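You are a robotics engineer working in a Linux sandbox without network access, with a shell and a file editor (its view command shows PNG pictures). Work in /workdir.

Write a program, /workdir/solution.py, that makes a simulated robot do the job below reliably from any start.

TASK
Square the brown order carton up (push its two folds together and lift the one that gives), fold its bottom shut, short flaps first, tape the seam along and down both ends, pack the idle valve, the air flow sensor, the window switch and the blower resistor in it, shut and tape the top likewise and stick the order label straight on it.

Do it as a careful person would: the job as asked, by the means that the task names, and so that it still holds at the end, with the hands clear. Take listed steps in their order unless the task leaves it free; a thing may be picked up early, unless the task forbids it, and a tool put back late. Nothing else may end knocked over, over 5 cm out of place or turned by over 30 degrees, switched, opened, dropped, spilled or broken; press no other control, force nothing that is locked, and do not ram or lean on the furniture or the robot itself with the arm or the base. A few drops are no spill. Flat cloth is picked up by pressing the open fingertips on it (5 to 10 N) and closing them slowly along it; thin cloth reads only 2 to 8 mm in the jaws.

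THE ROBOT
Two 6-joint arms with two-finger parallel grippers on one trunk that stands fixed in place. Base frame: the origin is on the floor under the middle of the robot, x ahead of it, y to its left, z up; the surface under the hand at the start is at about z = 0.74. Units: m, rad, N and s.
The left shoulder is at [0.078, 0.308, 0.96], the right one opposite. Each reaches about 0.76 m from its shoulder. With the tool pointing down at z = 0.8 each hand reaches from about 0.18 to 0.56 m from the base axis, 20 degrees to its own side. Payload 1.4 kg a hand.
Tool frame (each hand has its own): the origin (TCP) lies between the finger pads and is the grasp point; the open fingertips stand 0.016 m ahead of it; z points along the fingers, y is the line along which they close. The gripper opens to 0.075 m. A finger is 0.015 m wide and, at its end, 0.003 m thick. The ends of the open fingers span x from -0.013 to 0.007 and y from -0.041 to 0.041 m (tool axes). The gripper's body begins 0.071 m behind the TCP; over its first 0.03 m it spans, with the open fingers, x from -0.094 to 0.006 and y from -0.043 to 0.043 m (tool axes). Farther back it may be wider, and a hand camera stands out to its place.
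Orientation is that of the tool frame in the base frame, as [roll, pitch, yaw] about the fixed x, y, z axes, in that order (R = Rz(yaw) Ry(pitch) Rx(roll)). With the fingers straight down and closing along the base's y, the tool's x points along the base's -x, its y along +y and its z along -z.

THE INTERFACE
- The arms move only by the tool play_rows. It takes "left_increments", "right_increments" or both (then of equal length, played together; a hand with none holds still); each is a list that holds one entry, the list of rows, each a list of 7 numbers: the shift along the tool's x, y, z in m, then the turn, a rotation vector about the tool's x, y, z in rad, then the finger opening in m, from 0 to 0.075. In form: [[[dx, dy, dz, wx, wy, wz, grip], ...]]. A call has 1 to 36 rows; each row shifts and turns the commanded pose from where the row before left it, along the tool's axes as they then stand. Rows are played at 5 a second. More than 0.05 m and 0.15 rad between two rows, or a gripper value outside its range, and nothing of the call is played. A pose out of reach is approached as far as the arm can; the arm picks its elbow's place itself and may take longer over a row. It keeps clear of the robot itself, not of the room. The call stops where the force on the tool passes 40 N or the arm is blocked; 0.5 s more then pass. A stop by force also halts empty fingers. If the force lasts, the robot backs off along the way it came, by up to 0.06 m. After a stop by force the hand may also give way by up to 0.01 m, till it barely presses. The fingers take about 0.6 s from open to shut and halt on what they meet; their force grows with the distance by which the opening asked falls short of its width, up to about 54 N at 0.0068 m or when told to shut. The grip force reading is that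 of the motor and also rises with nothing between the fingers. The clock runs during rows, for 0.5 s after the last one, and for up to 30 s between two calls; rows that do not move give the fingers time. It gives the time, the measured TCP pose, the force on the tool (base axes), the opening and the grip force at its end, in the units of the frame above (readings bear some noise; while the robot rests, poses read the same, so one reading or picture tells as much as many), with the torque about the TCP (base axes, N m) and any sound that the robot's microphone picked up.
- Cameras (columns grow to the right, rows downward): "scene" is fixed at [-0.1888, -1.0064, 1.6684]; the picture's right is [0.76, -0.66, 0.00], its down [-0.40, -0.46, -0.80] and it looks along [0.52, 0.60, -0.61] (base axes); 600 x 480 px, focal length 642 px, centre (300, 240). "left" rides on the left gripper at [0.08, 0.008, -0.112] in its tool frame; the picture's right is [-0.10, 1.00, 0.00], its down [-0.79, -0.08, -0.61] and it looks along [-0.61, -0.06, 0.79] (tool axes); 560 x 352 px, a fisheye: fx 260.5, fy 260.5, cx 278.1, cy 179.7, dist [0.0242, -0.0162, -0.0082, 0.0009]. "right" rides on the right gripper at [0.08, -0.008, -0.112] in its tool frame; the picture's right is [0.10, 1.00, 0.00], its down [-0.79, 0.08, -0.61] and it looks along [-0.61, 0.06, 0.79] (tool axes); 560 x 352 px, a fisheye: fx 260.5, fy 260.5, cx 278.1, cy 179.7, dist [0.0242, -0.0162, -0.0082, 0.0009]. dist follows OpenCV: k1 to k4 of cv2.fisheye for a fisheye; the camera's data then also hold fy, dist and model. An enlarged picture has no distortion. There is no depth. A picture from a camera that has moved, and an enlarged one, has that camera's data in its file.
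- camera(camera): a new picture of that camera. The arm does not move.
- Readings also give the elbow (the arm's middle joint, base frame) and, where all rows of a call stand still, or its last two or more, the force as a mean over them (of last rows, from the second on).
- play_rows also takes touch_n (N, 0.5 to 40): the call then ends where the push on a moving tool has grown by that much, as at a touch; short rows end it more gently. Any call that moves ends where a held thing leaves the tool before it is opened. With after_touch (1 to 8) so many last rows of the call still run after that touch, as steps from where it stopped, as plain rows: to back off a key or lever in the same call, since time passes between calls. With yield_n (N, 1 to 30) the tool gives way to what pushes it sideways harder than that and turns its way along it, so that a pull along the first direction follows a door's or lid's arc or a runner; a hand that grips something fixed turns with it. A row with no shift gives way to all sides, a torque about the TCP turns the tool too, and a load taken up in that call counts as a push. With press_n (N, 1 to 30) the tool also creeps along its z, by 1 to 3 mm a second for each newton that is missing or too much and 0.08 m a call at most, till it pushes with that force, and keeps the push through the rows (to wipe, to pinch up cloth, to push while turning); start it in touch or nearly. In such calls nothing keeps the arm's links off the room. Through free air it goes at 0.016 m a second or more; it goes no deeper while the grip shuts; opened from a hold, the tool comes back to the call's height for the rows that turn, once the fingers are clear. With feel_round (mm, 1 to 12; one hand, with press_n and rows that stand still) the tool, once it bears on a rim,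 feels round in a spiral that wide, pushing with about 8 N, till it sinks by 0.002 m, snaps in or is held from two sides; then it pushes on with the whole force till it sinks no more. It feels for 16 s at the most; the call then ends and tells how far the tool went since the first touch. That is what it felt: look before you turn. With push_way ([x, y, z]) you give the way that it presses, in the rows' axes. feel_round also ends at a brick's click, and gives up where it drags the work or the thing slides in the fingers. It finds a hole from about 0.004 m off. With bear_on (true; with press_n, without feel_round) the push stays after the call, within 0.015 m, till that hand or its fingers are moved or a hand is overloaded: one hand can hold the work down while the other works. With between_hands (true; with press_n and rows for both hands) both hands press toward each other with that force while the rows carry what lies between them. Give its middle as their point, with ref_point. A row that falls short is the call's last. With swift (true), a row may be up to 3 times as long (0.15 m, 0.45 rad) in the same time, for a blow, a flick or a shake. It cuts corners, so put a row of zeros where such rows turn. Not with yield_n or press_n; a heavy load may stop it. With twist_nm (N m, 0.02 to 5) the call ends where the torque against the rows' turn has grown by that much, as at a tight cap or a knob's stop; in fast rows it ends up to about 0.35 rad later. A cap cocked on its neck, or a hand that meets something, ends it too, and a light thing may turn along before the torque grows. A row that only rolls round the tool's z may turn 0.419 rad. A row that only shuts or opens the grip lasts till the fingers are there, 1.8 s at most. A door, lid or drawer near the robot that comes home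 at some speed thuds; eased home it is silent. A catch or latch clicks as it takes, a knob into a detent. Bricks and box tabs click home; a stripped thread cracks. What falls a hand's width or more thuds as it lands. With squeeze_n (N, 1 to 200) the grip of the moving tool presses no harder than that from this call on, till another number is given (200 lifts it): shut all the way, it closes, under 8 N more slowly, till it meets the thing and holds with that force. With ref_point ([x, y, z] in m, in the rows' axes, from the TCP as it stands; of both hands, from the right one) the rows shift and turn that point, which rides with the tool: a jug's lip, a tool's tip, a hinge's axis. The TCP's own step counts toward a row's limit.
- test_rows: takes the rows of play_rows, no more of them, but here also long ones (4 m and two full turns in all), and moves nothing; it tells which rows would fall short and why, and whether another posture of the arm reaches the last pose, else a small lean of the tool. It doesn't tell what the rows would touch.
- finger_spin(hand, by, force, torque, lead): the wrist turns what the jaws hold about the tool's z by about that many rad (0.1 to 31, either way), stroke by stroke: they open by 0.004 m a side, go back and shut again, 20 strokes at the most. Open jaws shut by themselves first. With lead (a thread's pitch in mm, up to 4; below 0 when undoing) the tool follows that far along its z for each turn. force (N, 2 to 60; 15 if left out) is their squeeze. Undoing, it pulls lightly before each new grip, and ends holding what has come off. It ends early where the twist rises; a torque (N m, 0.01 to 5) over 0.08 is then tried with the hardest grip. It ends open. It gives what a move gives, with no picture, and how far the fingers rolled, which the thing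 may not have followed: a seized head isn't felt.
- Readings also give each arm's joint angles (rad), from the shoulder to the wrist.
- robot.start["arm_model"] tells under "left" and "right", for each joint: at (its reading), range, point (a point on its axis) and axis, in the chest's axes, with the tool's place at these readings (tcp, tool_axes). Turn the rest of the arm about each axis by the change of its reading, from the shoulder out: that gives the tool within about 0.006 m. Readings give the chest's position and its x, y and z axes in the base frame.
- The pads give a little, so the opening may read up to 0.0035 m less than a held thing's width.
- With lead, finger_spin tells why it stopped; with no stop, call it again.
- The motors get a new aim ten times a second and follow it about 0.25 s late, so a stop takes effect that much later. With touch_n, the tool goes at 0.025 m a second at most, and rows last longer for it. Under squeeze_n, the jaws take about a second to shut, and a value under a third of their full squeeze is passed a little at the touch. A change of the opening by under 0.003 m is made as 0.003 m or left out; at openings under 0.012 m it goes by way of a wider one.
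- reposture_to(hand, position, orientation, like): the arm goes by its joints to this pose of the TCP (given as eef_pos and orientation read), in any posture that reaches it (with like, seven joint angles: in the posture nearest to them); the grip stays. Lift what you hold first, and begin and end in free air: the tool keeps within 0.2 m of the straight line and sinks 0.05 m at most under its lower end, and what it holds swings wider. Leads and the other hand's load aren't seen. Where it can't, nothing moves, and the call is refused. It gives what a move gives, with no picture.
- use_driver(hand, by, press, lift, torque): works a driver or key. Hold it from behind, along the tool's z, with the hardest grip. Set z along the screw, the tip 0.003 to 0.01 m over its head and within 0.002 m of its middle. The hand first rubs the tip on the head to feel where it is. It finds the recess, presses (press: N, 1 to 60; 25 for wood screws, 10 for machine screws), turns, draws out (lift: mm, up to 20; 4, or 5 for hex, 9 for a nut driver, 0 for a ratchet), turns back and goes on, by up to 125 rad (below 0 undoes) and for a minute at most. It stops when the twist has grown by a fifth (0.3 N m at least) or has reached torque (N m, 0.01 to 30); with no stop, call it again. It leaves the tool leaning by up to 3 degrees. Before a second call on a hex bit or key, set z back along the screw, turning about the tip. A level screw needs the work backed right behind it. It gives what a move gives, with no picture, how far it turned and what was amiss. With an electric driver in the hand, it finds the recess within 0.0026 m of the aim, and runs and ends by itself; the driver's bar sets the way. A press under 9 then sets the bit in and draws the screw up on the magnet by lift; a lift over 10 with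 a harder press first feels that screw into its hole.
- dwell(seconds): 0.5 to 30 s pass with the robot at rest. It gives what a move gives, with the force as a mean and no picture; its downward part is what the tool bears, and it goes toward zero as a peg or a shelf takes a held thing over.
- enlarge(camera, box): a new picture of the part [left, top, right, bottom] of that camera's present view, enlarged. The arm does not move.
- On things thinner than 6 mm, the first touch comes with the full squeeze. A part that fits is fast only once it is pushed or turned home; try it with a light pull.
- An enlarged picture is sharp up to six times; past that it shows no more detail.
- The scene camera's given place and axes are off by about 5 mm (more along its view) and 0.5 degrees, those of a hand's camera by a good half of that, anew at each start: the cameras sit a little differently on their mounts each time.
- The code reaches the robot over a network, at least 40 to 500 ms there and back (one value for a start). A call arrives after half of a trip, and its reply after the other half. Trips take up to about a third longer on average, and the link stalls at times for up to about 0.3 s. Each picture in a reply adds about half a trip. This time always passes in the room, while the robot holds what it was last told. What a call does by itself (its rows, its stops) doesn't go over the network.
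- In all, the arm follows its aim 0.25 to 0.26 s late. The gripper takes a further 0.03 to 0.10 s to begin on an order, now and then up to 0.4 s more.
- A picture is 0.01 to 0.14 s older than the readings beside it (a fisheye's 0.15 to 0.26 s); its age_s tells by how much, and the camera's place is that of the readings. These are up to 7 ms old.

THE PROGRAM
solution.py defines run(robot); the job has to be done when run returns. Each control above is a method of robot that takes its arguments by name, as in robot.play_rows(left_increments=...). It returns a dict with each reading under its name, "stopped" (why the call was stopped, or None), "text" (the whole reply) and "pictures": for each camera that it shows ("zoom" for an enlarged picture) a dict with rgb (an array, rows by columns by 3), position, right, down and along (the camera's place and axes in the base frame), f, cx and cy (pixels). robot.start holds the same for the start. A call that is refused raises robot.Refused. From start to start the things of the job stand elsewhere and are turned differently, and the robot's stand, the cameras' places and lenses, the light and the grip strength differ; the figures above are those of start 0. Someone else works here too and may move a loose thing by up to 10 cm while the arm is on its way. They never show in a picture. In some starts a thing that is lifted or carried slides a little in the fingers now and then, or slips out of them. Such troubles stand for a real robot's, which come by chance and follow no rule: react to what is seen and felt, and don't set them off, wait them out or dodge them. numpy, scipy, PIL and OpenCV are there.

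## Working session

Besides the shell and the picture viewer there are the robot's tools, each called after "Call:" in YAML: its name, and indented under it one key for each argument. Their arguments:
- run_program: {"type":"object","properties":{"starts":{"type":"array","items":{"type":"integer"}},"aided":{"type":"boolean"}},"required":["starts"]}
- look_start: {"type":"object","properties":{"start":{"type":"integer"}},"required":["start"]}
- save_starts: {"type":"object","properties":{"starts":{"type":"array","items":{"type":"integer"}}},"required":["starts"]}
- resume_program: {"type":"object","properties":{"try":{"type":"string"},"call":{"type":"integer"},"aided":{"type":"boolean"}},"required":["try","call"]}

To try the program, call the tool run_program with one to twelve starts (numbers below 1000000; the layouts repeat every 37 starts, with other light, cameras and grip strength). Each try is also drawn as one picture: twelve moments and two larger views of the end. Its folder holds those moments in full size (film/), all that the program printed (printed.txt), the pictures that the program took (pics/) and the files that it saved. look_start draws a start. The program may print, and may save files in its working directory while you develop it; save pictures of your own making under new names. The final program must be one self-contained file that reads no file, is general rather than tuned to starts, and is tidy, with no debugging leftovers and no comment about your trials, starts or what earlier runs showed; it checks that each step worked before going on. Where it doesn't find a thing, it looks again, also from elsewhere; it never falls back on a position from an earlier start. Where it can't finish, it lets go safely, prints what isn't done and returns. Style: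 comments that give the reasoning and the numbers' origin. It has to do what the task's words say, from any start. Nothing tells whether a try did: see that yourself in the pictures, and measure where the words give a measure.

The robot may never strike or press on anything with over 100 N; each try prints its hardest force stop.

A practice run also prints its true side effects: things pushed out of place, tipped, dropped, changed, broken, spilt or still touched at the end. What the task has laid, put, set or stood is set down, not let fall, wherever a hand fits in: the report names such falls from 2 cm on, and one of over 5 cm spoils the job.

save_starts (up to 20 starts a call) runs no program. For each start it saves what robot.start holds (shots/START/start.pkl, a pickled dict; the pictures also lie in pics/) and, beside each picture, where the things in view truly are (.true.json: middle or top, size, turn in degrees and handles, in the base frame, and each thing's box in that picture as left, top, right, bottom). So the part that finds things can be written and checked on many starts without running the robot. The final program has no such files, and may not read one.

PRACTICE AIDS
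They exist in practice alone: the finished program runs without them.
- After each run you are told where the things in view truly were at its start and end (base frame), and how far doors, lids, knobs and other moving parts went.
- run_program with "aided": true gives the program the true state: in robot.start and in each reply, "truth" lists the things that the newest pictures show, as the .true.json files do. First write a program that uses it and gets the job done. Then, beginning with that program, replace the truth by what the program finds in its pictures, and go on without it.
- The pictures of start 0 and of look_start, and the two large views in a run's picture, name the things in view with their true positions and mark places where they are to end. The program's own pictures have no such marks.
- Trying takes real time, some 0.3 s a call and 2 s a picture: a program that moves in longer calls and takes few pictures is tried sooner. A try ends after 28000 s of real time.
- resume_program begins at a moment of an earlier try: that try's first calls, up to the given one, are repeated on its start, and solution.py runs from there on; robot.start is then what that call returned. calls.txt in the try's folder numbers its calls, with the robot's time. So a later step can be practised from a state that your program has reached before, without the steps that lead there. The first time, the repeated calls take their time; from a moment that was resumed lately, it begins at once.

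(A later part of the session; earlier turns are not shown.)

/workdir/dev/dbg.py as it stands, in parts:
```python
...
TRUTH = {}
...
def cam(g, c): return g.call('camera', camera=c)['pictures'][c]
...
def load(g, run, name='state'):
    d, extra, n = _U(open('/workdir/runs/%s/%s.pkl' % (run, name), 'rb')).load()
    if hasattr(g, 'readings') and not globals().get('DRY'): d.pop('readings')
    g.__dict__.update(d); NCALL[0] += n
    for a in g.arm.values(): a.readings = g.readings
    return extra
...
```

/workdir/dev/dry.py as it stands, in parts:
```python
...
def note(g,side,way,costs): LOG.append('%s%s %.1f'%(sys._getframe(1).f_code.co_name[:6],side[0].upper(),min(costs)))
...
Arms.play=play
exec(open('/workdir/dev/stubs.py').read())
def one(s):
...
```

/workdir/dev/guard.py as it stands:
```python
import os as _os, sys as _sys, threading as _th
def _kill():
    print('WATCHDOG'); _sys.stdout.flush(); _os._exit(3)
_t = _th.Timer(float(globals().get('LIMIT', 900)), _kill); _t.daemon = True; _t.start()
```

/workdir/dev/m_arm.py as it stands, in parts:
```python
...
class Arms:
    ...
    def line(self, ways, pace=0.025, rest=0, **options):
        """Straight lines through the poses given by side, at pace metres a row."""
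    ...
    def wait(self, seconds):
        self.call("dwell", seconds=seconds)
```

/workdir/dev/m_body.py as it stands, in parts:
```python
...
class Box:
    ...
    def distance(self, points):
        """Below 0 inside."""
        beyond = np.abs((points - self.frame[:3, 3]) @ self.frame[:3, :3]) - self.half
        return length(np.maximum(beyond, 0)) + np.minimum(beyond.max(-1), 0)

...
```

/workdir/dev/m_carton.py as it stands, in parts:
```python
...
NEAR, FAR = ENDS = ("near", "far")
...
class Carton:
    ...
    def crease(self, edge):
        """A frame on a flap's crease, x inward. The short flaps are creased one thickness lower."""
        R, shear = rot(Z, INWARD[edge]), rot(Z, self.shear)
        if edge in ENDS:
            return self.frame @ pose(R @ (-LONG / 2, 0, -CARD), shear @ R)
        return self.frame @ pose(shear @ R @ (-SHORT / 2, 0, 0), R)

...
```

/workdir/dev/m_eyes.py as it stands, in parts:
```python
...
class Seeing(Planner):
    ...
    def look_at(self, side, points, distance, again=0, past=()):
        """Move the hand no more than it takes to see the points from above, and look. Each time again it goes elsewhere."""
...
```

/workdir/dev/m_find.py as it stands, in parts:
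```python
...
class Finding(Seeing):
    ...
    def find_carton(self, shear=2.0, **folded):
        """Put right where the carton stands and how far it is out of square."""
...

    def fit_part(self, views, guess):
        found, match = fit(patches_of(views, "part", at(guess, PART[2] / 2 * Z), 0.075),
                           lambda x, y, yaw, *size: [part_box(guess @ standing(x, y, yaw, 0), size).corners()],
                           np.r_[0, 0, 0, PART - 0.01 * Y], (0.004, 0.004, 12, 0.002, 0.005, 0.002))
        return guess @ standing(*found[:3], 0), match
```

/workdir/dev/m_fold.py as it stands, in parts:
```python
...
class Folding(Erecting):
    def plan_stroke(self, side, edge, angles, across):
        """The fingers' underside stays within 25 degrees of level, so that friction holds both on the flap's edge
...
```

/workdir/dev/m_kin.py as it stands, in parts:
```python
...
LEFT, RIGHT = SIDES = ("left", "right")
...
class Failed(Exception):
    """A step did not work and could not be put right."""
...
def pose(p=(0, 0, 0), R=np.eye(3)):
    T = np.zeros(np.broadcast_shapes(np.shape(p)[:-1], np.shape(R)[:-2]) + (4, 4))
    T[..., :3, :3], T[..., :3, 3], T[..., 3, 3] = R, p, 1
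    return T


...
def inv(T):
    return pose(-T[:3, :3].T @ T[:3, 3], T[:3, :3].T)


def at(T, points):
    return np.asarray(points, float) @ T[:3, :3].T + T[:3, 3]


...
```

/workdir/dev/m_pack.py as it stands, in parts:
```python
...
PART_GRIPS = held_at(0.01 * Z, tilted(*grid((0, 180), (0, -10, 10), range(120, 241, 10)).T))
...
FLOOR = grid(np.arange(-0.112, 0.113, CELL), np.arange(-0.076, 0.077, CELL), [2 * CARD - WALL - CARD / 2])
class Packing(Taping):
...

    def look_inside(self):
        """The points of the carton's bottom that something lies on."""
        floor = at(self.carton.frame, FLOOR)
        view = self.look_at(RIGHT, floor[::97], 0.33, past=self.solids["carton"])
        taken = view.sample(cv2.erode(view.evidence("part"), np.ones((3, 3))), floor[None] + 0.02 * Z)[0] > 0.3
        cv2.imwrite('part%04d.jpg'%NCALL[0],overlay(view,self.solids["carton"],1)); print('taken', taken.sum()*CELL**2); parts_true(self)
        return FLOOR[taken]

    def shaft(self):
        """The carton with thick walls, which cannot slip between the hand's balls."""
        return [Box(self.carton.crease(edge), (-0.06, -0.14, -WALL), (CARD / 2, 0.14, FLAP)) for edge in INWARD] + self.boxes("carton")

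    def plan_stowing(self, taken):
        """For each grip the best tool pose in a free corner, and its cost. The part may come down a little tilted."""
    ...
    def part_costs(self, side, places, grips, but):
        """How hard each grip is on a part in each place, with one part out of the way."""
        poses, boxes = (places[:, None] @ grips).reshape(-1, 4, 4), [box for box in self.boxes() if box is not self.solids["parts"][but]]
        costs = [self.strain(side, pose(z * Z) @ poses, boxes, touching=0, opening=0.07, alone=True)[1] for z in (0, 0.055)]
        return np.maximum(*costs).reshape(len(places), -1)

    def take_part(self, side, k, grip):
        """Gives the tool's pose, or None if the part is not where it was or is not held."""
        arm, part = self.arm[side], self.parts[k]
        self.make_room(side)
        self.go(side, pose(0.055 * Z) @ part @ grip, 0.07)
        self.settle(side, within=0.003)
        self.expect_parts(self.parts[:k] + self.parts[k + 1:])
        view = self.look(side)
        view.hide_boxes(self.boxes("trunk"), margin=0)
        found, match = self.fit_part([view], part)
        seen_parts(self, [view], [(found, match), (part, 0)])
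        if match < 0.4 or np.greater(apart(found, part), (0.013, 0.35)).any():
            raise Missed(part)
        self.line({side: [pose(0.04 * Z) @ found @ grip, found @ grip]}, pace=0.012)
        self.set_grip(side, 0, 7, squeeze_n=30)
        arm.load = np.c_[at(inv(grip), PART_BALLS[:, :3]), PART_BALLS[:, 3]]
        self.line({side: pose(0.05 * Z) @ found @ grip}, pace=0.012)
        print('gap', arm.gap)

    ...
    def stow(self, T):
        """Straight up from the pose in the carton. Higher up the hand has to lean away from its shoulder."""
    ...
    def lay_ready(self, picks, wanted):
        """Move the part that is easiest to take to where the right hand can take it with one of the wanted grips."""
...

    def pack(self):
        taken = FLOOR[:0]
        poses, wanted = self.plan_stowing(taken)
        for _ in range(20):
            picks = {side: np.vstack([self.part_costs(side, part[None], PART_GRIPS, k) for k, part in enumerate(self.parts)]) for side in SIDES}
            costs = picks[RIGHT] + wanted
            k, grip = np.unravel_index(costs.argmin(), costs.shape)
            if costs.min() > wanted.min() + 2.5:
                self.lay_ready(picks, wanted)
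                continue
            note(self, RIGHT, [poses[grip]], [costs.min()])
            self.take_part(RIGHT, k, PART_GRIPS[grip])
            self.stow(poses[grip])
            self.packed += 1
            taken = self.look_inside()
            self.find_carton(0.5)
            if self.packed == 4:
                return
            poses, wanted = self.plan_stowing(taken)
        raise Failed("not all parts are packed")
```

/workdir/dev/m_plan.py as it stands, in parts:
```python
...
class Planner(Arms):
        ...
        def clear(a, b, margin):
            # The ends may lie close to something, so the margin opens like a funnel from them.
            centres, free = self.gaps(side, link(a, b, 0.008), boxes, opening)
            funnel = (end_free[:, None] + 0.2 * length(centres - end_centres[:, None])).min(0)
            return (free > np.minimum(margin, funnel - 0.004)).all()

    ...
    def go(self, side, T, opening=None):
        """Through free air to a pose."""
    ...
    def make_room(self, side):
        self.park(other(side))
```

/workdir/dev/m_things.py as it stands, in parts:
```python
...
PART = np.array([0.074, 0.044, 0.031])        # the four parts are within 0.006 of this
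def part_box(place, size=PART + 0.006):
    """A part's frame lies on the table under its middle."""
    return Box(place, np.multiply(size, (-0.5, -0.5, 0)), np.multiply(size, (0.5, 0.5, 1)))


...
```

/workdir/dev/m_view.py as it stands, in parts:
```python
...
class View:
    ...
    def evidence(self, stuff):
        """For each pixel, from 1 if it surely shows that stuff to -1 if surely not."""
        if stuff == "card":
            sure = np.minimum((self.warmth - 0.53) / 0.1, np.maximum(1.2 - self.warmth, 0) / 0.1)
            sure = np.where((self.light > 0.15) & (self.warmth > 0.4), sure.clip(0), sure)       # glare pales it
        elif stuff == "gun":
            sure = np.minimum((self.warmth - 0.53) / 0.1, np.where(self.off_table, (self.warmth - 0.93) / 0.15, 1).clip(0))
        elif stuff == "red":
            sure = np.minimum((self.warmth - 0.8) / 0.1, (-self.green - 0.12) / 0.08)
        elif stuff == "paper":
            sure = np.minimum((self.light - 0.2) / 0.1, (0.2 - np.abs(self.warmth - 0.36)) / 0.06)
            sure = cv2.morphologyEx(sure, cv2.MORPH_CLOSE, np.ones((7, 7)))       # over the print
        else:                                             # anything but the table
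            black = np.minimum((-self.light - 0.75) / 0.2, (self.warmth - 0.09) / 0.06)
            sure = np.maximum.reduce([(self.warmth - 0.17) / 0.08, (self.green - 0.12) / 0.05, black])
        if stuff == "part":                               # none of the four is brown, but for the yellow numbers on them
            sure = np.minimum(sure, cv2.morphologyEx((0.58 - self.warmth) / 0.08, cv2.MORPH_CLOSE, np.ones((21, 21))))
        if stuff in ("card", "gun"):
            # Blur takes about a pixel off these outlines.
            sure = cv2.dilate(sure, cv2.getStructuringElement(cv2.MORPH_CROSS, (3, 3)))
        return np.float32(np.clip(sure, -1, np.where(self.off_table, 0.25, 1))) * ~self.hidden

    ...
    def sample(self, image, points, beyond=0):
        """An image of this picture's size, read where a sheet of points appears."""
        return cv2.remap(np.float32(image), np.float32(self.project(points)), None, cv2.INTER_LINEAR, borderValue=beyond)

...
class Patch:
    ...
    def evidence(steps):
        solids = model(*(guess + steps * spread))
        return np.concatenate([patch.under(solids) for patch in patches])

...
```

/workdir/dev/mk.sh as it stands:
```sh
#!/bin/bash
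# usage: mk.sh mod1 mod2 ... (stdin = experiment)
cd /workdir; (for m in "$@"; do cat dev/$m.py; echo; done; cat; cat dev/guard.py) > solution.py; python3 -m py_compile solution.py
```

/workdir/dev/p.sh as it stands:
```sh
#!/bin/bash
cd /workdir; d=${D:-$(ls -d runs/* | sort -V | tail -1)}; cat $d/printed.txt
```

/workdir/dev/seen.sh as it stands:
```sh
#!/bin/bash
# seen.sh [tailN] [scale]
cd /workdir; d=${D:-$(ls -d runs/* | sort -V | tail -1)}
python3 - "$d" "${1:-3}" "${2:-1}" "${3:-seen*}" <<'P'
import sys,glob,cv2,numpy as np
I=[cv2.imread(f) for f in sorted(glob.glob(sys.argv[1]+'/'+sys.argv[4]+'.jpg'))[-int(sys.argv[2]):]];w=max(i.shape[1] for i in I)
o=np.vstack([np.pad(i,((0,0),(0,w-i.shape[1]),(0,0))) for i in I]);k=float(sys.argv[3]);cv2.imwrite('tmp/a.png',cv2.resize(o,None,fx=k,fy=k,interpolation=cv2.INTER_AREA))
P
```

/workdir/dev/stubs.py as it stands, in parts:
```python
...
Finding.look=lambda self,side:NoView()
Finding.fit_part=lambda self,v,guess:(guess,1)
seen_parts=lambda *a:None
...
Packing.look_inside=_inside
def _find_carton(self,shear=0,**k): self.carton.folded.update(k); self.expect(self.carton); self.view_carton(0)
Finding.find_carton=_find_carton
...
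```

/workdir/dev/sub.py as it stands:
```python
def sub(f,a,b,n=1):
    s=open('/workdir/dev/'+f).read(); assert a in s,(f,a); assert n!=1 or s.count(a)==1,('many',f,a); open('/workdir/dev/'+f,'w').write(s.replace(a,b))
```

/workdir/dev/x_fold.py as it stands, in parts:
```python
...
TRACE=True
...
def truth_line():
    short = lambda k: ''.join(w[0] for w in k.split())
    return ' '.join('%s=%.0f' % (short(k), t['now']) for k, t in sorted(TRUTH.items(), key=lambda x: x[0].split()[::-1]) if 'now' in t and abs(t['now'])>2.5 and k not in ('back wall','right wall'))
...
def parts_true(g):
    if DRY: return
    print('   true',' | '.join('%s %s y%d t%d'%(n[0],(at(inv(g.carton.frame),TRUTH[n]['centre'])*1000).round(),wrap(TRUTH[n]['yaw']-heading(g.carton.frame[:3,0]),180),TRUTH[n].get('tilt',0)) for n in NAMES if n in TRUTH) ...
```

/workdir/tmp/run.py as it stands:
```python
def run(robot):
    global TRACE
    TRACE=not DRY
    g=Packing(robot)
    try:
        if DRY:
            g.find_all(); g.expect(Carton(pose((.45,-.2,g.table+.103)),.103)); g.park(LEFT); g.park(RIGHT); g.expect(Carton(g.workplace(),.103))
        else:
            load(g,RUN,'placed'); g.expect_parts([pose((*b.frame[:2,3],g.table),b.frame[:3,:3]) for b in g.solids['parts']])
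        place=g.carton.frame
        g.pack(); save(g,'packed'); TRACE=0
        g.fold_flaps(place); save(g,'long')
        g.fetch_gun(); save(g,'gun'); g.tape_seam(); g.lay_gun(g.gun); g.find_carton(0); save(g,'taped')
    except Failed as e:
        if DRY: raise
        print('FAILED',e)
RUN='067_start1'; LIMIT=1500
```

View /workdir/tmp/a.png

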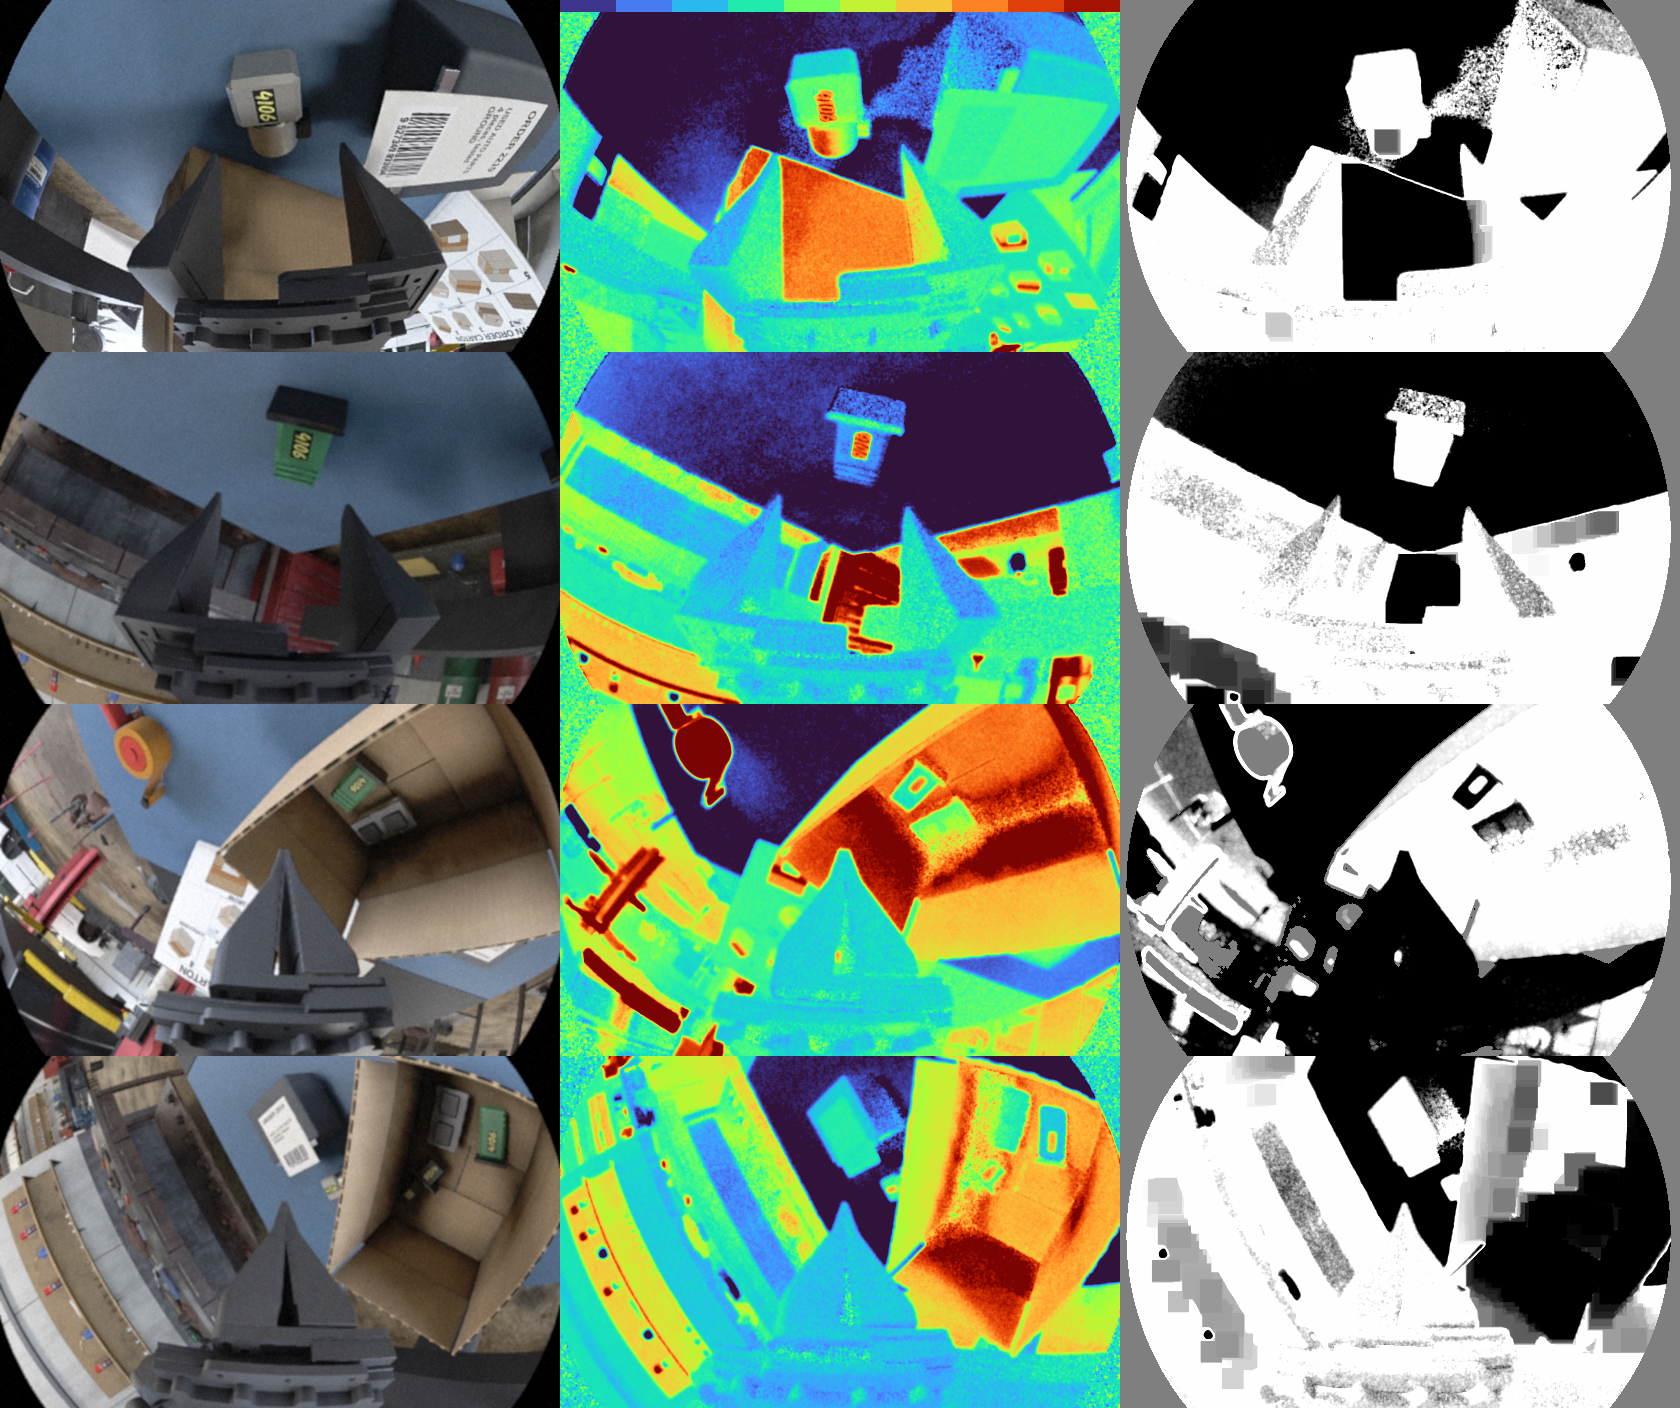

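```bash
cd /workdir && python3 - <<'P'
exec(open('/workdir/dev/sub.py').read())
sub('m_view.py','''            sure = np.where((self.light > 0.15) & (self.warmth > 0.4), sure.clip(0), sure)       # glare pales it
''','')
sub('m_find.py','def fit_part(self, views, guess):','def fit_part(self, views, guess, turned=12):')
sub('m_find.py','(0.004, 0.004, 12, 0.002, 0.005, 0.002)','(0.004, 0.004, turned, 0.002, 0.005, 0.002)')
sub('m_pack.py','self.fit_part([view], part)','self.fit_part([view], part, 3)')
sub('stubs.py','self,v,guess:','self,v,guess,t=0:')
sub('m_pack.py','(0.013, 0.35)','(0.016, 0.35)')
s=open('dev/m_pack.py').read()
i=s.index('    def look_inside'); j=s.index('    def shaft')
s=s[:i]+'''    def look_inside(self):
        """Which points of the carton's bottom something lies on."""
        floor = at(self.carton.frame, FLOOR)
        view = self.look_at(RIGHT, floor[::97], 0.33, past=self.solids["carton"])
        return view.sample(view.evidence("card"), floor[None] + 0.02 * Z)[0] < -0.3

'''+s[j:]
i=s.index('    def pack(')
s=s[:i]+'''    def pack(self):
        taken = np.zeros(len(FLOOR), bool)
        poses, wanted = self.plan_stowing(FLOOR[taken])
        for _ in range(20):
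            picks = {side: np.vstack([self.part_costs(side, part[None], PART_GRIPS, k) for k, part in enumerate(self.parts)]) for side in SIDES}
            costs = picks[RIGHT] + wanted
            k, grip = np.unravel_index(costs.argmin(), costs.shape)
            if costs.min() > wanted.min() + 2.5:
                self.lay_ready(picks, wanted)
                continue
            note(self, RIGHT, [poses[grip]], [costs.min()])
            self.take_part(RIGHT, k, PART_GRIPS[grip])
            self.stow(poses[grip])
            self.packed += 1
            taken |= part_box(poses[grip] @ inv(PART_GRIPS[grip]), PART).distance(at(self.carton.frame, FLOOR + 0.02 * Z)) < 0
            self.find_carton(0.5); TRACE and (cam(self, RIGHT), parts_true(self))
            if self.packed == 4:
                return
            poses, wanted = self.plan_stowing(FLOOR[taken])
        raise Failed("not all parts are packed")
'''
open('dev/m_pack.py','w').write(s)
s=open('dev/stubs.py').read(); i=s.index('_stow='); j=s.index('def _find_carton'); open('dev/stubs.py','w').write(s[:i]+s[j:])
P
dev/mk.sh $(cat dev/mods) < tmp/run.py && timeout 550 python3 dev/dry.py 1 -v
```

```text
1: workplR 1.0, packR 2.5, stowR 1.4, packR 4.3, stowR 1.5, lay_reR 3.0, packR 4.2, stowR 1.5, lay_reL 2.7, packR 4.6, stowR 3.1, [packed], strokeL 0.1, squeezR 3.2, strokeR 1.2, squeezR 3.3, [short], strokeL 0.1, strokeR 0.1, [long], fetch_R 0.1, shift_R 0.1, [gun], holdinL 0.2, [held], holdinL 0.6, [corner], [down], [taped] => ok (sim 570 cpu 29)
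```

Call:
resume_program:
  try: "067_start1"
  call: 320
  aided: true

```text
start 1: the program ran to its end; ended at 1179 s after 264 calls; force stops 0; side effects: wj tape gun is still touched; picture: runs/071_start1/film.png
truly, at the start (base frame, m): brown order carton middle [0.459, -0.215, 0.743], turned -92.0 degrees; idle valve middle [0.513, 0.012, 0.759], turned -91.0 degrees; brown order carton inside top [0.414, -0.214, 0.829], turned -92.0 degrees; air flow sensor middle [0.324, -0.033, 0.754], turned 9.0 degrees; window switch middle [0.33, 0.112, 0.756], turned 68.0 degrees; blower resistor middle [0.428, 0.127, 0.756], turned 120.0 degrees; order label middle [0.618, 0.024, 0.816], turned -92.0 degrees; brown order carton left bottom flap middle [0.37, -0.177, 0.749], turned to 0.0 degrees (shut 90.0, open 0.0); brown order carton front bottom flap middle [0.365, -0.212, 0.743], turned to 0.0 degrees (shut 90.0, open 0.0); brown order carton left wall middle [0.46, -0.18, 0.749], turned to 2.0 degrees (shut 90.0, open 0.0); brown order carton back bottom flap middle [0.359, -0.382, 0.752], turned to 0.0 degrees (shut 90.0, open 0.0); brown order carton back wall middle [0.452, -0.385, 0.752], turned to 178.0 degrees (shut 90.0, open 0.0); brown order carton right bottom flap middle [0.361, -0.417, 0.746], turned to -0.0 degrees (shut 90.0, open 0.0); brown order carton left top flap middle [0.55, -0.184, 0.749], turned to 0.0 degrees (shut 90.0, open 0.0); brown order carton front top flap middle [0.553, -0.219, 0.743], turned to 0.0 degrees (shut 90.0, open 0.0); brown order carton right wall middle [0.451, -0.421, 0.746], turned to 2.0 degrees (shut 90.0, open 0.0)
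truly, at the end (base frame, m): brown order carton middle [0.536, -0.142, 0.793], turned -81.0 degrees; idle valve middle [0.413, -0.105, 0.766], turned 75.0 degrees; air flow sensor middle [0.482, -0.104, 0.761], turned 87.0 degrees; window switch middle [0.5, -0.213, 0.763], turned -80.0 degrees; blower resistor middle [0.434, -0.219, 0.763], turned -68.0 degrees; order label middle [0.618, 0.024, 0.816], turned -92.0 degrees; brown order carton front top flap middle [0.562, -0.138, 0.878], turned to -36.9 degrees (shut 90.0, open 0.0); red tape gun middle [0.388, -0.055, 0.964], turned -50.0 degrees; brown order carton left top flap middle [0.437, -0.069, 0.812], turned to 129.6 degrees (shut 90.0, open 0.0); brown order carton left wall middle [0.432, -0.036, 0.793], turned to 88.9 degrees (shut 90.0, open 0.0); brown order carton front bottom flap middle [0.494, -0.148, 0.743], turned to 90.0 degrees (shut 90.0, open 0.0); brown order carton left bottom flap middle [0.439, -0.079, 0.746], turned to 89.7 degrees (shut 90.0, open 0.0); brown order carton right top flap middle [0.463, -0.235, 0.846], turned to 81.6 degrees (shut 90.0, open 0.0); brown order carton back top flap middle [0.364, -0.172, 0.887], turned to -1.5 degrees (shut 90.0, open 0.0); label feeder middle [0.644, 0.023, 0.778], turned -92.0 degrees; brown order carton back wall middle [0.365, -0.172, 0.793], turned to 91.1 degrees (shut 90.0, open 0.0)
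truly, parts that move: brown order carton left bottom flap turns from 90 (shut) to 0 (open) degrees: 0 at the start, 0 to 89.9 on the way, 89.7 at the end; brown order carton front bottom flap turns from 90 (shut) to 0 (open) degrees: 0 at the start, 0 to 90.2 on the way, 90 at the end; brown order carton left wall turns from 90 (shut) to 0 (open) degrees: 2 at the start, 2 to 88.9 on the way, 88.9 at the end; brown order carton back bottom flap turns from 90 (shut) to 0 (open) degrees: 0 at the start, 0 to 90.2 on the way, 90 at the end; brown order carton back wall turns from 90 (shut) to 0 (open) degrees: 178 at the start, 91.1 to 178 on the way, 91.1 at the end; brown order carton right bottom flap turns from 90 (shut) to 0 (open) degrees: -0 at the start, -0 to 89.9 on the way, 89.7 at the end; brown order carton left top flap turns from 90 (shut) to 0 (open) degrees: 0 at the start, -0.1 to 129.7 on the way, 129.6 at the end; brown order carton front top flap turns from 90 (shut) to 0 (open) degrees: 0 at the start, -66.4 to 3.2 on the way, -36.9 at the end
=89  box [ 0.511 -0.19   0.793] yaw -49.0 z [-0.  0.  1.]
SAVED gun after call 524 t=1095
holding_pose left[   0.23 1044.74] [(37, -15, 19)]
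SAVED held after call 528 t=1106
   >> [534] heard: rip
  [535] gap 0.0218 roller [132.  -2. -56.] F [12.  4. -4.] gun-true [ 1. 15. -7.] rbf=90 ltf=130 rtf=82 lw=89  box [ 0.511 -0.19   0.793] yaw -49.0 z [-0.  0.  1.]
  [538] gap 0.0218 roller [131.  -1. -19.] F [11.  3. -5.] gun-true [ 0. 15. -7.] rbf=90 ltf=130 rtf=82 lw=89  box [ 0.511 -0.19   0.793] yaw -49.0 z [0. 0. 1.]
  [544] gap 0.0218 roller [111.  -4.   6.] F [2. 0. 5.] gun-true [ 3. 10. -9.] bbf=90 fbf=90 lbf=90 rbf=90 ltf=130 rtf=99 lw=89  box [ 0.511 -0.19   0.793] yaw -49.0 z [-0. -0.  1.]
   >> [546] heard: snap
  [547] gap 0.0218 roller [ -4. -54. -50.] F [ 4.  4. -3.] gun-true [ 1.  8. -5.] bbf=90 fbf=90 lbf=90 rbf=90 ltf=130 rtf=94 lw=89  box [ 0.511 -0.19   0.793] yaw -49.0 z [-0. -0.  1.]
holding_pose left[   0.85 1030.74] [(38, -55, 15)]
  [555] gap 0.0218 roller [  0. -45. -44.] F [ 3.  5. -4.] gun-true [ 1.  7. -5.] rbf=90 ftf=-64 ltf=78 rtf=94 lw=89  box [ 0.515 -0.179  0.793] yaw -54.4 z [0. 0. 1.]
  [559] gap 0.0218 roller [-98. -56. -28.] F [3. 0. 0.] gun-true [-2.  6. -4.] lbf=90 rbf=90 btf=-3 ftf=-60 ltf=106 rtf=82 lw=89  box [ 0.451 -0.157  0.793] yaw -80.4 z [-0.  0.  1.]
SAVED corner after call 560 t=1154
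  [565] gap 0.0218 roller [-93. -24.   6.] F [-2.  3. -4.] gun-true [-2.  3. -3.] fbf=90 lbf=90 rbf=90 ftf=-60 ltf=94 rtf=82 lw=89  box [ 0.451 -0.156  0.793] yaw -80.3 z [-0. -0.  1.]
  [568] gap 0.0218 roller [-80. -37. -46.] F [0. 0. 1.] gun-true [-3.  3. -2.] fbf=90 lbf=90 ftf=-60 ltf=117 rtf=82 lw=89  box [ 0.451 -0.156  0.793] yaw -80.3 z [-0. -0.  1.]
SAVED down after call 569 t=1165
  [571] gap 0.0218 roller [-75. -38. -50.] F [-1.  2. -5.] gun-true [-2.  5. -2.] fbf=90 lbf=90 ftf=-60 ltf=112 rtf=82 lw=89  box [ 0.451 -0.156  0.793] yaw -80.3 z [-0. -0.  1.]
  [574] gap 0.0218 roller [-73. -33. -52.] F [-0.  3. -5.] gun-true [-1.  6. -3.] fbf=90 lbf=90 ftf=-60 ltf=110 rtf=82 lw=89  box [ 0.451 -0.156  0.793] yaw -80.3 z [-0. -0.  1.]
  [577] gap 0.0218 roller [-73. -30. -54.] F [-1.  1. -5.] gun-true [-1.  6. -3.] fbf=90 lbf=90 ftf=-60 ltf=109 rtf=82 lw=89  box [ 0.451 -0.156  0.793] yaw -80.3 z [-0. -0.  1.]
  [580] gap 0.0218 roller [-73. -28. -57.] F [-0. -1. -8.] gun-true [-1.  7. -3.] fbf=90 lbf=90 ftf=-60 ltf=109 rtf=82 lw=89  box [ 0.451 -0.156  0.793] yaw -80.3 z [-0. -0.  1.]
FAILED the right arm finds no clear way
```

```bash
cd /workdir && dev/p.sh | grep -v "^  box" | sed 's/[bflr]bf=90 //g' | cut -c1-210 | sed -n 18,62p; dev/seen.sh 3 1
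```

```text
   l down 0.0494 err [-1.  1. -0.] [1. 0. 2.]
pack right[4.51] [(9, 33, -109)]
  parts [380] 0.353 0.001 y20 m0.50 | 0.350 -0.000 y19 m0.00
gap 0.0513
stow right[1.76] [(21, 36, -109), (17, 35, -109), (13, 34, -109), (9, 33, -109), (9, 33, -109), (9, 33, -109)]
   r down 0.0512 err [-4.  2. -0.] [ 1. -2.  3.]
  seen [394] t=803 match 0.977 [ 0.46  -0.179  0.788] yaw -40.6 shear 0.6 moved [-0.  1.] | true lw=88 [-1.  5. -5.] 0.4
   true i [-84. 180. -80.] y-50 t0 | a [-42.  38. -78.] y-13 t0 | w [ 66.  34. -75.] y1 t0 | b [ 61. -31. -76.] y12 t0
lay_ready left[2.79] [(-1, 20, -92)]
  parts [401] 0.506 0.012 y-89 m0.85 | 0.511 0.020 y88 m0.00
gap 0.0482
   l down 0.0482 err [-1.  1.  5.] [-1.  1.  2.]
pack right[4.83] [(-18, 24, -111)]
  parts [416] 0.436 0.084 y61 m0.89 | 0.440 0.090 y60 m0.00
gap 0.0481
stow right[3.29] [(1, 27, -112), (-7, 26, -112), (-15, 25, -112), (-15, 25, -112), (-15, 25, -112), (-18, 24, -111)]
   r down 0.0481 err [ 2.  3. -1.] [ 0. -0. -2.]
  seen [430] t=888 match 0.971 [ 0.457 -0.181  0.788] yaw -40.4 shear 0.8 moved [-3. -1.] | true lw=88 [-3.  5. -5.] 0.0
   true i [-50. -28. -73.] y-20 t0 | a [-41.  40. -78.] y-13 t0 | w [ 67.  35. -75.] y1 t0 | b [ 62. -30. -76.] y13 t0
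SAVED packed after call 431 t=888
stroke_flap right[0.2   inf 0.12 1.94] [(17, -77, 31), (20, -72, 28), (25, -69, 28), (28, -66, 29), (28, -64, 33), (25, -63, 41), (27, -51, 44), (26, -40, 49)]
  seen [446] t=924 match 0.983 [ 0.455 -0.179  0.788] yaw -40.2 shear 0.1 moved [-2.  2.] | true ltf=62 lw=88 [-5.  6. -5.] 0.3
squeeze_crease right[3.94 3.25] [(0, 0, -18), (0, 0, -17), (0, 0, -18), (0, 0, -18), (-2, 5, -19)]
  seen [457] t=956 match 0.943 [ 0.449 -0.173  0.788] yaw -41.2 shear 1.2 moved [-6.  6.] | true ltf=77 lw=88 [-3.  7. -5.] 0.8
stroke_flap right[ inf 4.07  inf 1.29] [(31, -26, -90), (30, -27, -88), (29, -28, -85), (27, -30, -82), (26, -31, -80), (26, -18, -84), (21, -17, -84), (22, -16, -77)]
  seen [472] t=989 match 0.952 [ 0.447 -0.174  0.788] yaw -41.8 shear 2.3 moved [-2. -1.] | true ltf=70 rtf=62 lw=88 [-5.  6. -5.] 0.1
squeeze_crease right[560.47   3.31] [(7, 0, -44), (3, 4, -46), (4, 4, -45), (4, 4, -45), (7, 0, -45)]
  seen [483] t=1019 match 0.959 [ 0.451 -0.176  0.788] yaw -40.2 shear 1.4 moved [ 4. -2.] | true ltf=70 rtf=82 [-4.  8. -5.] 0.7
SAVED short after call 483 t=1019
stroke_flap left[0.06 2.84  inf 0.38] [(51, -70, 75), (48, -68, 73), (46, -66, 70), (44, -64, 77), (41, -62, 75), (41, -62, 74)]
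  seen [497] t=1047 match 0.970 [ 0.432 -0.224  0.788] yaw -42.8 shear 0.2 moved [-18. -47.] | true ltf=70 rtf=82 lw=89 [-8. -0. -5.] 2.2
stroke_flap right[  0.83   4.8    0.1  108.28] [(60, 54, 35), (57, 48, 37), (53, 44, 39), (55, 41, 42), (51, 38, 43), (46, 36, 43)]
  seen [510] t=1076 match 0.916 [ 0.506 -0.182  0.788] yaw -48.0 shear 2.2 moved [74. 42.] | true ltf=71 rtf=82 lw=89 [-5.  8. -5.] 0.9
SAVED long after call 510 t=1076
  gun match 0.97 [ 0.456 -0.629  0.765] [ 6.  7. -5.] 1.8
  [523] gap 0.0218 roller [ 399. -223.  -38.] F [-2. -1. -7.] gun-true [ 8.  7. -3.] ltf=71 lw=89  box [ 0.511 -0.19   0.793] yaw -49.0 z [-0.  0.  1.]
SAVED gun after call 524 t=1095
holding_pose left[   0.23 1044.74] [(37, -15, 19)]
SAVED held after call 528 t=1106
   >> [534] heard: rip
  [535] gap 0.0218 roller [132.  -2. -56.] F [12.  4. -4.] gun-true [ 1. 15. -7.] ltf=130 rtf=82 lw=89  box [ 0.511 -0.19   0.793] yaw -49.0 z [-0.  0.  1.]
  [538] gap 0.0218 roller [131.  -1. -19.] F [11.  3. -5.] gun-true [ 0. 15. -7.] ltf=130 rtf=82 lw=89  box [ 0.511 -0.19   0.793] yaw -49.0 z [0. 0. 1.]
  [544] gap 0.0218 roller [111.  -4.   6.] F [2. 0. 5.] gun-true [ 3. 10. -9.] ltf=130 rtf=99 lw=89  box [ 0.511 -0.19   0.793] yaw -49.0 z [-0. -0.  1.]
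   >> [546] heard: snap
  [547] gap 0.0218 roller [ -4. -54. -50.] F [ 4.  4. -3.] gun-true [ 1.  8. -5.] ltf=130 rtf=94 lw=89  box [ 0.511 -0.19   0.793] yaw -49.0 z [-0. -0.  1.]
```

View /workdir/tmp/a.png

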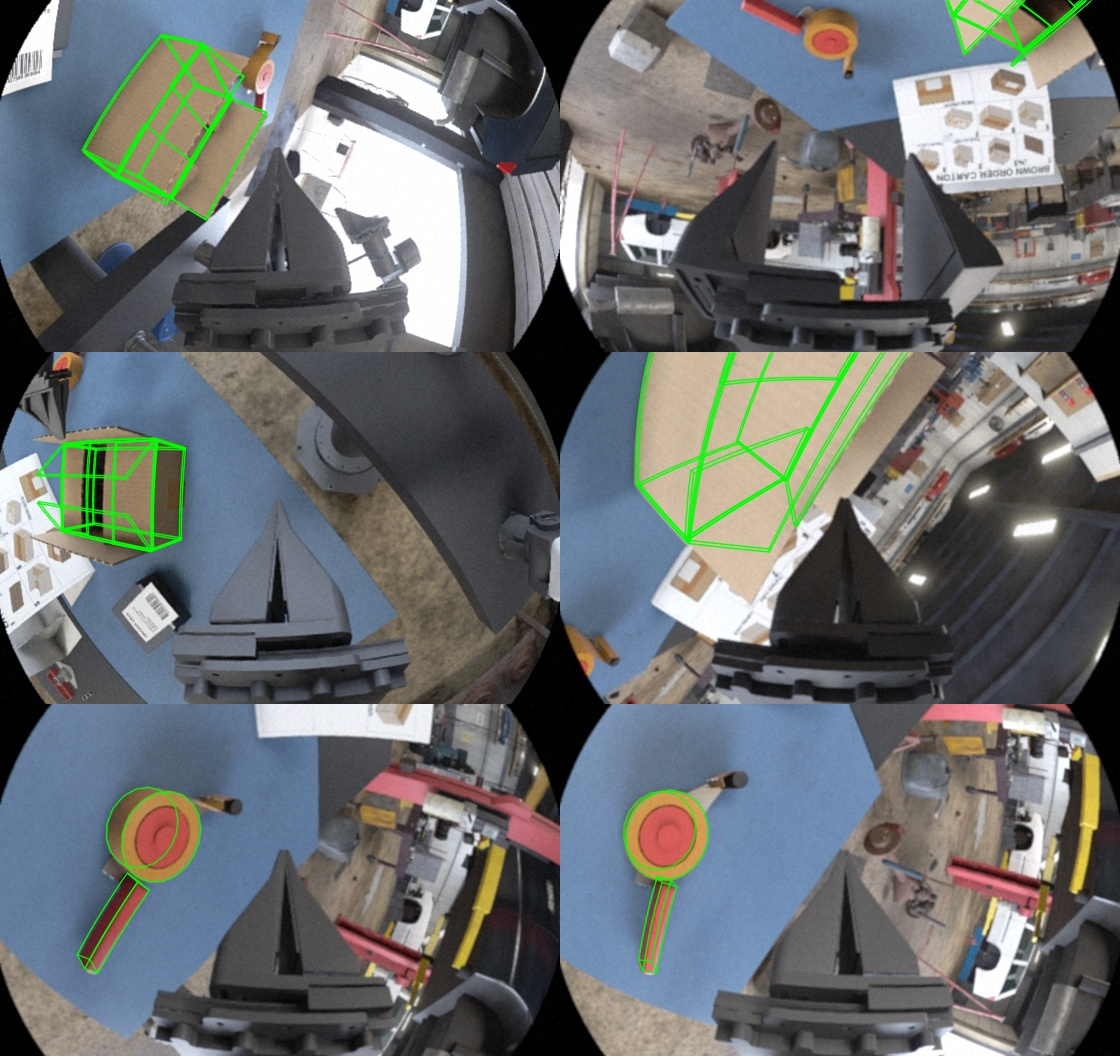

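```bash
cd /workdir && cat > tmp/run.py <<'P'
def ang(g,tag):
    TRUTH.clear(); cam(g,'scene'); print(tag,'t=%.0f'%g.readings['clock'],' '.join(w for w in truth_line().split() if 'tf' in w))
def run(robot):
    global TRACE
    TRACE=0
    g=Packing(robot); load(g,'071_start1','packed'); self=g
    for edge,holds in ((NEAR,(30,30,60)),(FAR,(0,0,0,0,60))):
        angles = (0, 15, 30, 50, 70, 88, 106, 126)
        plans = [(*self.plan_stroke(side, edge, angles, across), side) for side in SIDES for across in (False, True)]
        way, _, side = min(plans, key=lambda plan: plan[1])
        self.make_room(side); self.go(side, pose(0.03 * Z) @ way[0], 0); inward=self.carton.crease(edge)[:3, 0]
        for angle, T in zip(angles, way):
            push = np.interp(angle, (0, 15, 50), (0.5, 1.2, 0)) * inward - np.interp(angle, (0, 15, 30, 70, 110), (3.5, 6.5, 7.5, 5, 4)) * Z
            self.line({side: T}, pace=0.008, push={side: push})
        for k,h in enumerate(holds):
            if k: self.line({side:way[3:]},pace=.012,push={side:-4*Z})
            for _ in range(h//30): g.wait(30)
            ang(g,'held %d'%h)
            self.line({side: way[-2:2:-1]}, pace=0.015, push={side: 0 * Z}); ang(g,'  off')
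        self.line({side:pose(0.035 * Z) @ way[3]}); g.wait(20); ang(g,'later'); g.find_carton(0,**{edge:80})
P
dev/mk.sh $(cat dev/mods) < tmp/run.py
```

```text
(no output)
```

Call:
resume_program:
  try: "071_start1"
  call: 431
  aided: true

```text
start 1: the program ran to its end; ended at 1230 s after 70 calls; force stops 0; side effects: none; picture: runs/072_start1/film.png
truly, at the start (base frame, m): brown order carton middle [0.459, -0.215, 0.743], turned -92.0 degrees; idle valve middle [0.513, 0.012, 0.759], turned -91.0 degrees; brown order carton inside top [0.414, -0.214, 0.829], turned -92.0 degrees; air flow sensor middle [0.324, -0.033, 0.754], turned 9.0 degrees; window switch middle [0.33, 0.112, 0.756], turned 68.0 degrees; blower resistor middle [0.428, 0.127, 0.756], turned 120.0 degrees; order label middle [0.618, 0.024, 0.816], turned -92.0 degrees; brown order carton left bottom flap middle [0.37, -0.177, 0.749], turned to 0.0 degrees (shut 90.0, open 0.0); brown order carton front bottom flap middle [0.365, -0.212, 0.743], turned to 0.0 degrees (shut 90.0, open 0.0); brown order carton left wall middle [0.46, -0.18, 0.749], turned to 2.0 degrees (shut 90.0, open 0.0); brown order carton back bottom flap middle [0.359, -0.382, 0.752], turned to 0.0 degrees (shut 90.0, open 0.0); brown order carton back wall middle [0.452, -0.385, 0.752], turned to 178.0 degrees (shut 90.0, open 0.0); brown order carton right bottom flap middle [0.361, -0.417, 0.746], turned to -0.0 degrees (shut 90.0, open 0.0); brown order carton left top flap middle [0.55, -0.184, 0.749], turned to 0.0 degrees (shut 90.0, open 0.0); brown order carton front top flap middle [0.553, -0.219, 0.743], turned to 0.0 degrees (shut 90.0, open 0.0); brown order carton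 right wall middle [0.451, -0.421, 0.746], turned to 2.0 degrees (shut 90.0, open 0.0)
truly, at the end (base frame, m): brown order carton middle [0.514, -0.118, 0.793], turned -41.0 degrees; idle valve middle [0.399, -0.169, 0.766], turned 119.0 degrees; brown order carton inside top [0.457, -0.183, 0.749], turned -41.0 degrees; air flow sensor middle [0.45, -0.123, 0.761], turned 126.0 degrees; window switch middle [0.53, -0.196, 0.763], turned -39.0 degrees; blower resistor middle [0.484, -0.243, 0.763], turned -27.0 degrees; order label middle [0.618, 0.024, 0.816], turned -92.0 degrees; brown order carton right top flap middle [0.518, -0.238, 0.851], turned to 75.9 degrees (shut 90.0, open 0.0); brown order carton back top flap middle [0.403, -0.252, 0.887], turned to -0.3 degrees (shut 90.0, open 0.0); brown order carton front top flap middle [0.513, -0.118, 0.887], turned to 0.4 degrees (shut 90.0, open 0.0); brown order carton right wall middle [0.55, -0.265, 0.793], turned to 88.5 degrees (shut 90.0, open 0.0); brown order carton left top flap middle [0.398, -0.131, 0.852], turned to 74.4 degrees (shut 90.0, open 0.0); brown order carton back wall middle [0.403, -0.252, 0.793], turned to 91.5 degrees (shut 90.0, open 0.0); brown order carton right bottom flap middle [0.517, -0.237, 0.746], turned to 89.7 degrees (shut 90.0, open 0.0); brown order carton back bottom flap middle [0.431, -0.219, 0.743], turned to 90.0 degrees (shut 90.0, open 0.0); brown order carton front bottom flap middle [0.485, -0.15, 0.743], turned to 90.0 degrees (shut 90.0, open 0.0)
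truly, parts that move: brown order carton left bottom flap turns from 90 (shut) to 0 (open) degrees: 0 at the start, 0 to 89.9 on the way, 89.7 at the end; brown order carton front bottom flap turns from 90 (shut) to 0 (open) degrees: 0 at the start, 0 to 90.2 on the way, 90 at the end; brown order carton left wall turns from 90 (shut) to 0 (open) degrees: 2 at the start, 2 to 88.5 on the way, 88.5 at the end; brown order carton back bottom flap turns from 90 (shut) to 0 (open) degrees: 0 at the start, 0 to 90.2 on the way, 90 at the end; brown order carton back wall turns from 90 (shut) to 0 (open) degrees: 178 at the start, 91.5 to 178 on the way, 91.5 at the end; brown order carton right bottom flap turns from 90 (shut) to 0 (open) degrees: -0 at the start, -0 to 89.9 on the way, 89.7 at the end; brown order carton left top flap turns from 90 (shut) to 0 (open) degrees: 0 at the start, -0.1 to 123.2 on the way, 74.4 at the end; brown order carton front top flap turns from 90 (shut) to 0 (open) degrees: 0 at the start, 0 to 0.5 on the way, 0.4 at the end
held 30 t=945 ltf=123
  off t=948 ltf=74
held 30 t=983 ltf=123
  off t=986 ltf=74
held 60 t=1051 ltf=123
  off t=1054 ltf=74
later t=1076 ltf=74
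  box [ 0.458 -0.184  0.793] yaw -40.4 z [-0. -0.  1.]
  seen [463] t=1082 match 0.986 [ 0.454 -0.179  0.788] yaw -40.5 shear 0.8 moved [-3.  1.] | true bbf=90 fbf=90 lbf=90 rbf=90 ltf=74 lw=88 [-4.  5. -5.] -0.1
held 0 t=1106 ltf=74 rtf=127
  off t=1110 ltf=74 rtf=66
held 0 t=1114 ltf=74 rtf=125
  off t=1117 ltf=74 rtf=69
held 0 t=1122 ltf=74 rtf=126
  off t=1125 ltf=74 rtf=71
held 0 t=1130 ltf=74 rtf=126
  off t=1133 ltf=74 rtf=72
held 60 t=1199 ltf=74 rtf=126
  off t=1202 ltf=74 rtf=76
later t=1224 ltf=74 rtf=76
  box [ 0.458 -0.185  0.793] yaw -40.5 z [-0. -0.  1.]
  seen [501] t=1230 match 0.934 [ 0.455 -0.178  0.788] yaw -39.7 shear 0.8 moved [1. 1.] | true bbf=90 fbf=90 lbf=90 rbf=90 ltf=74 rtf=76 lw=88 [-3.  7. -5.] 0.8
```

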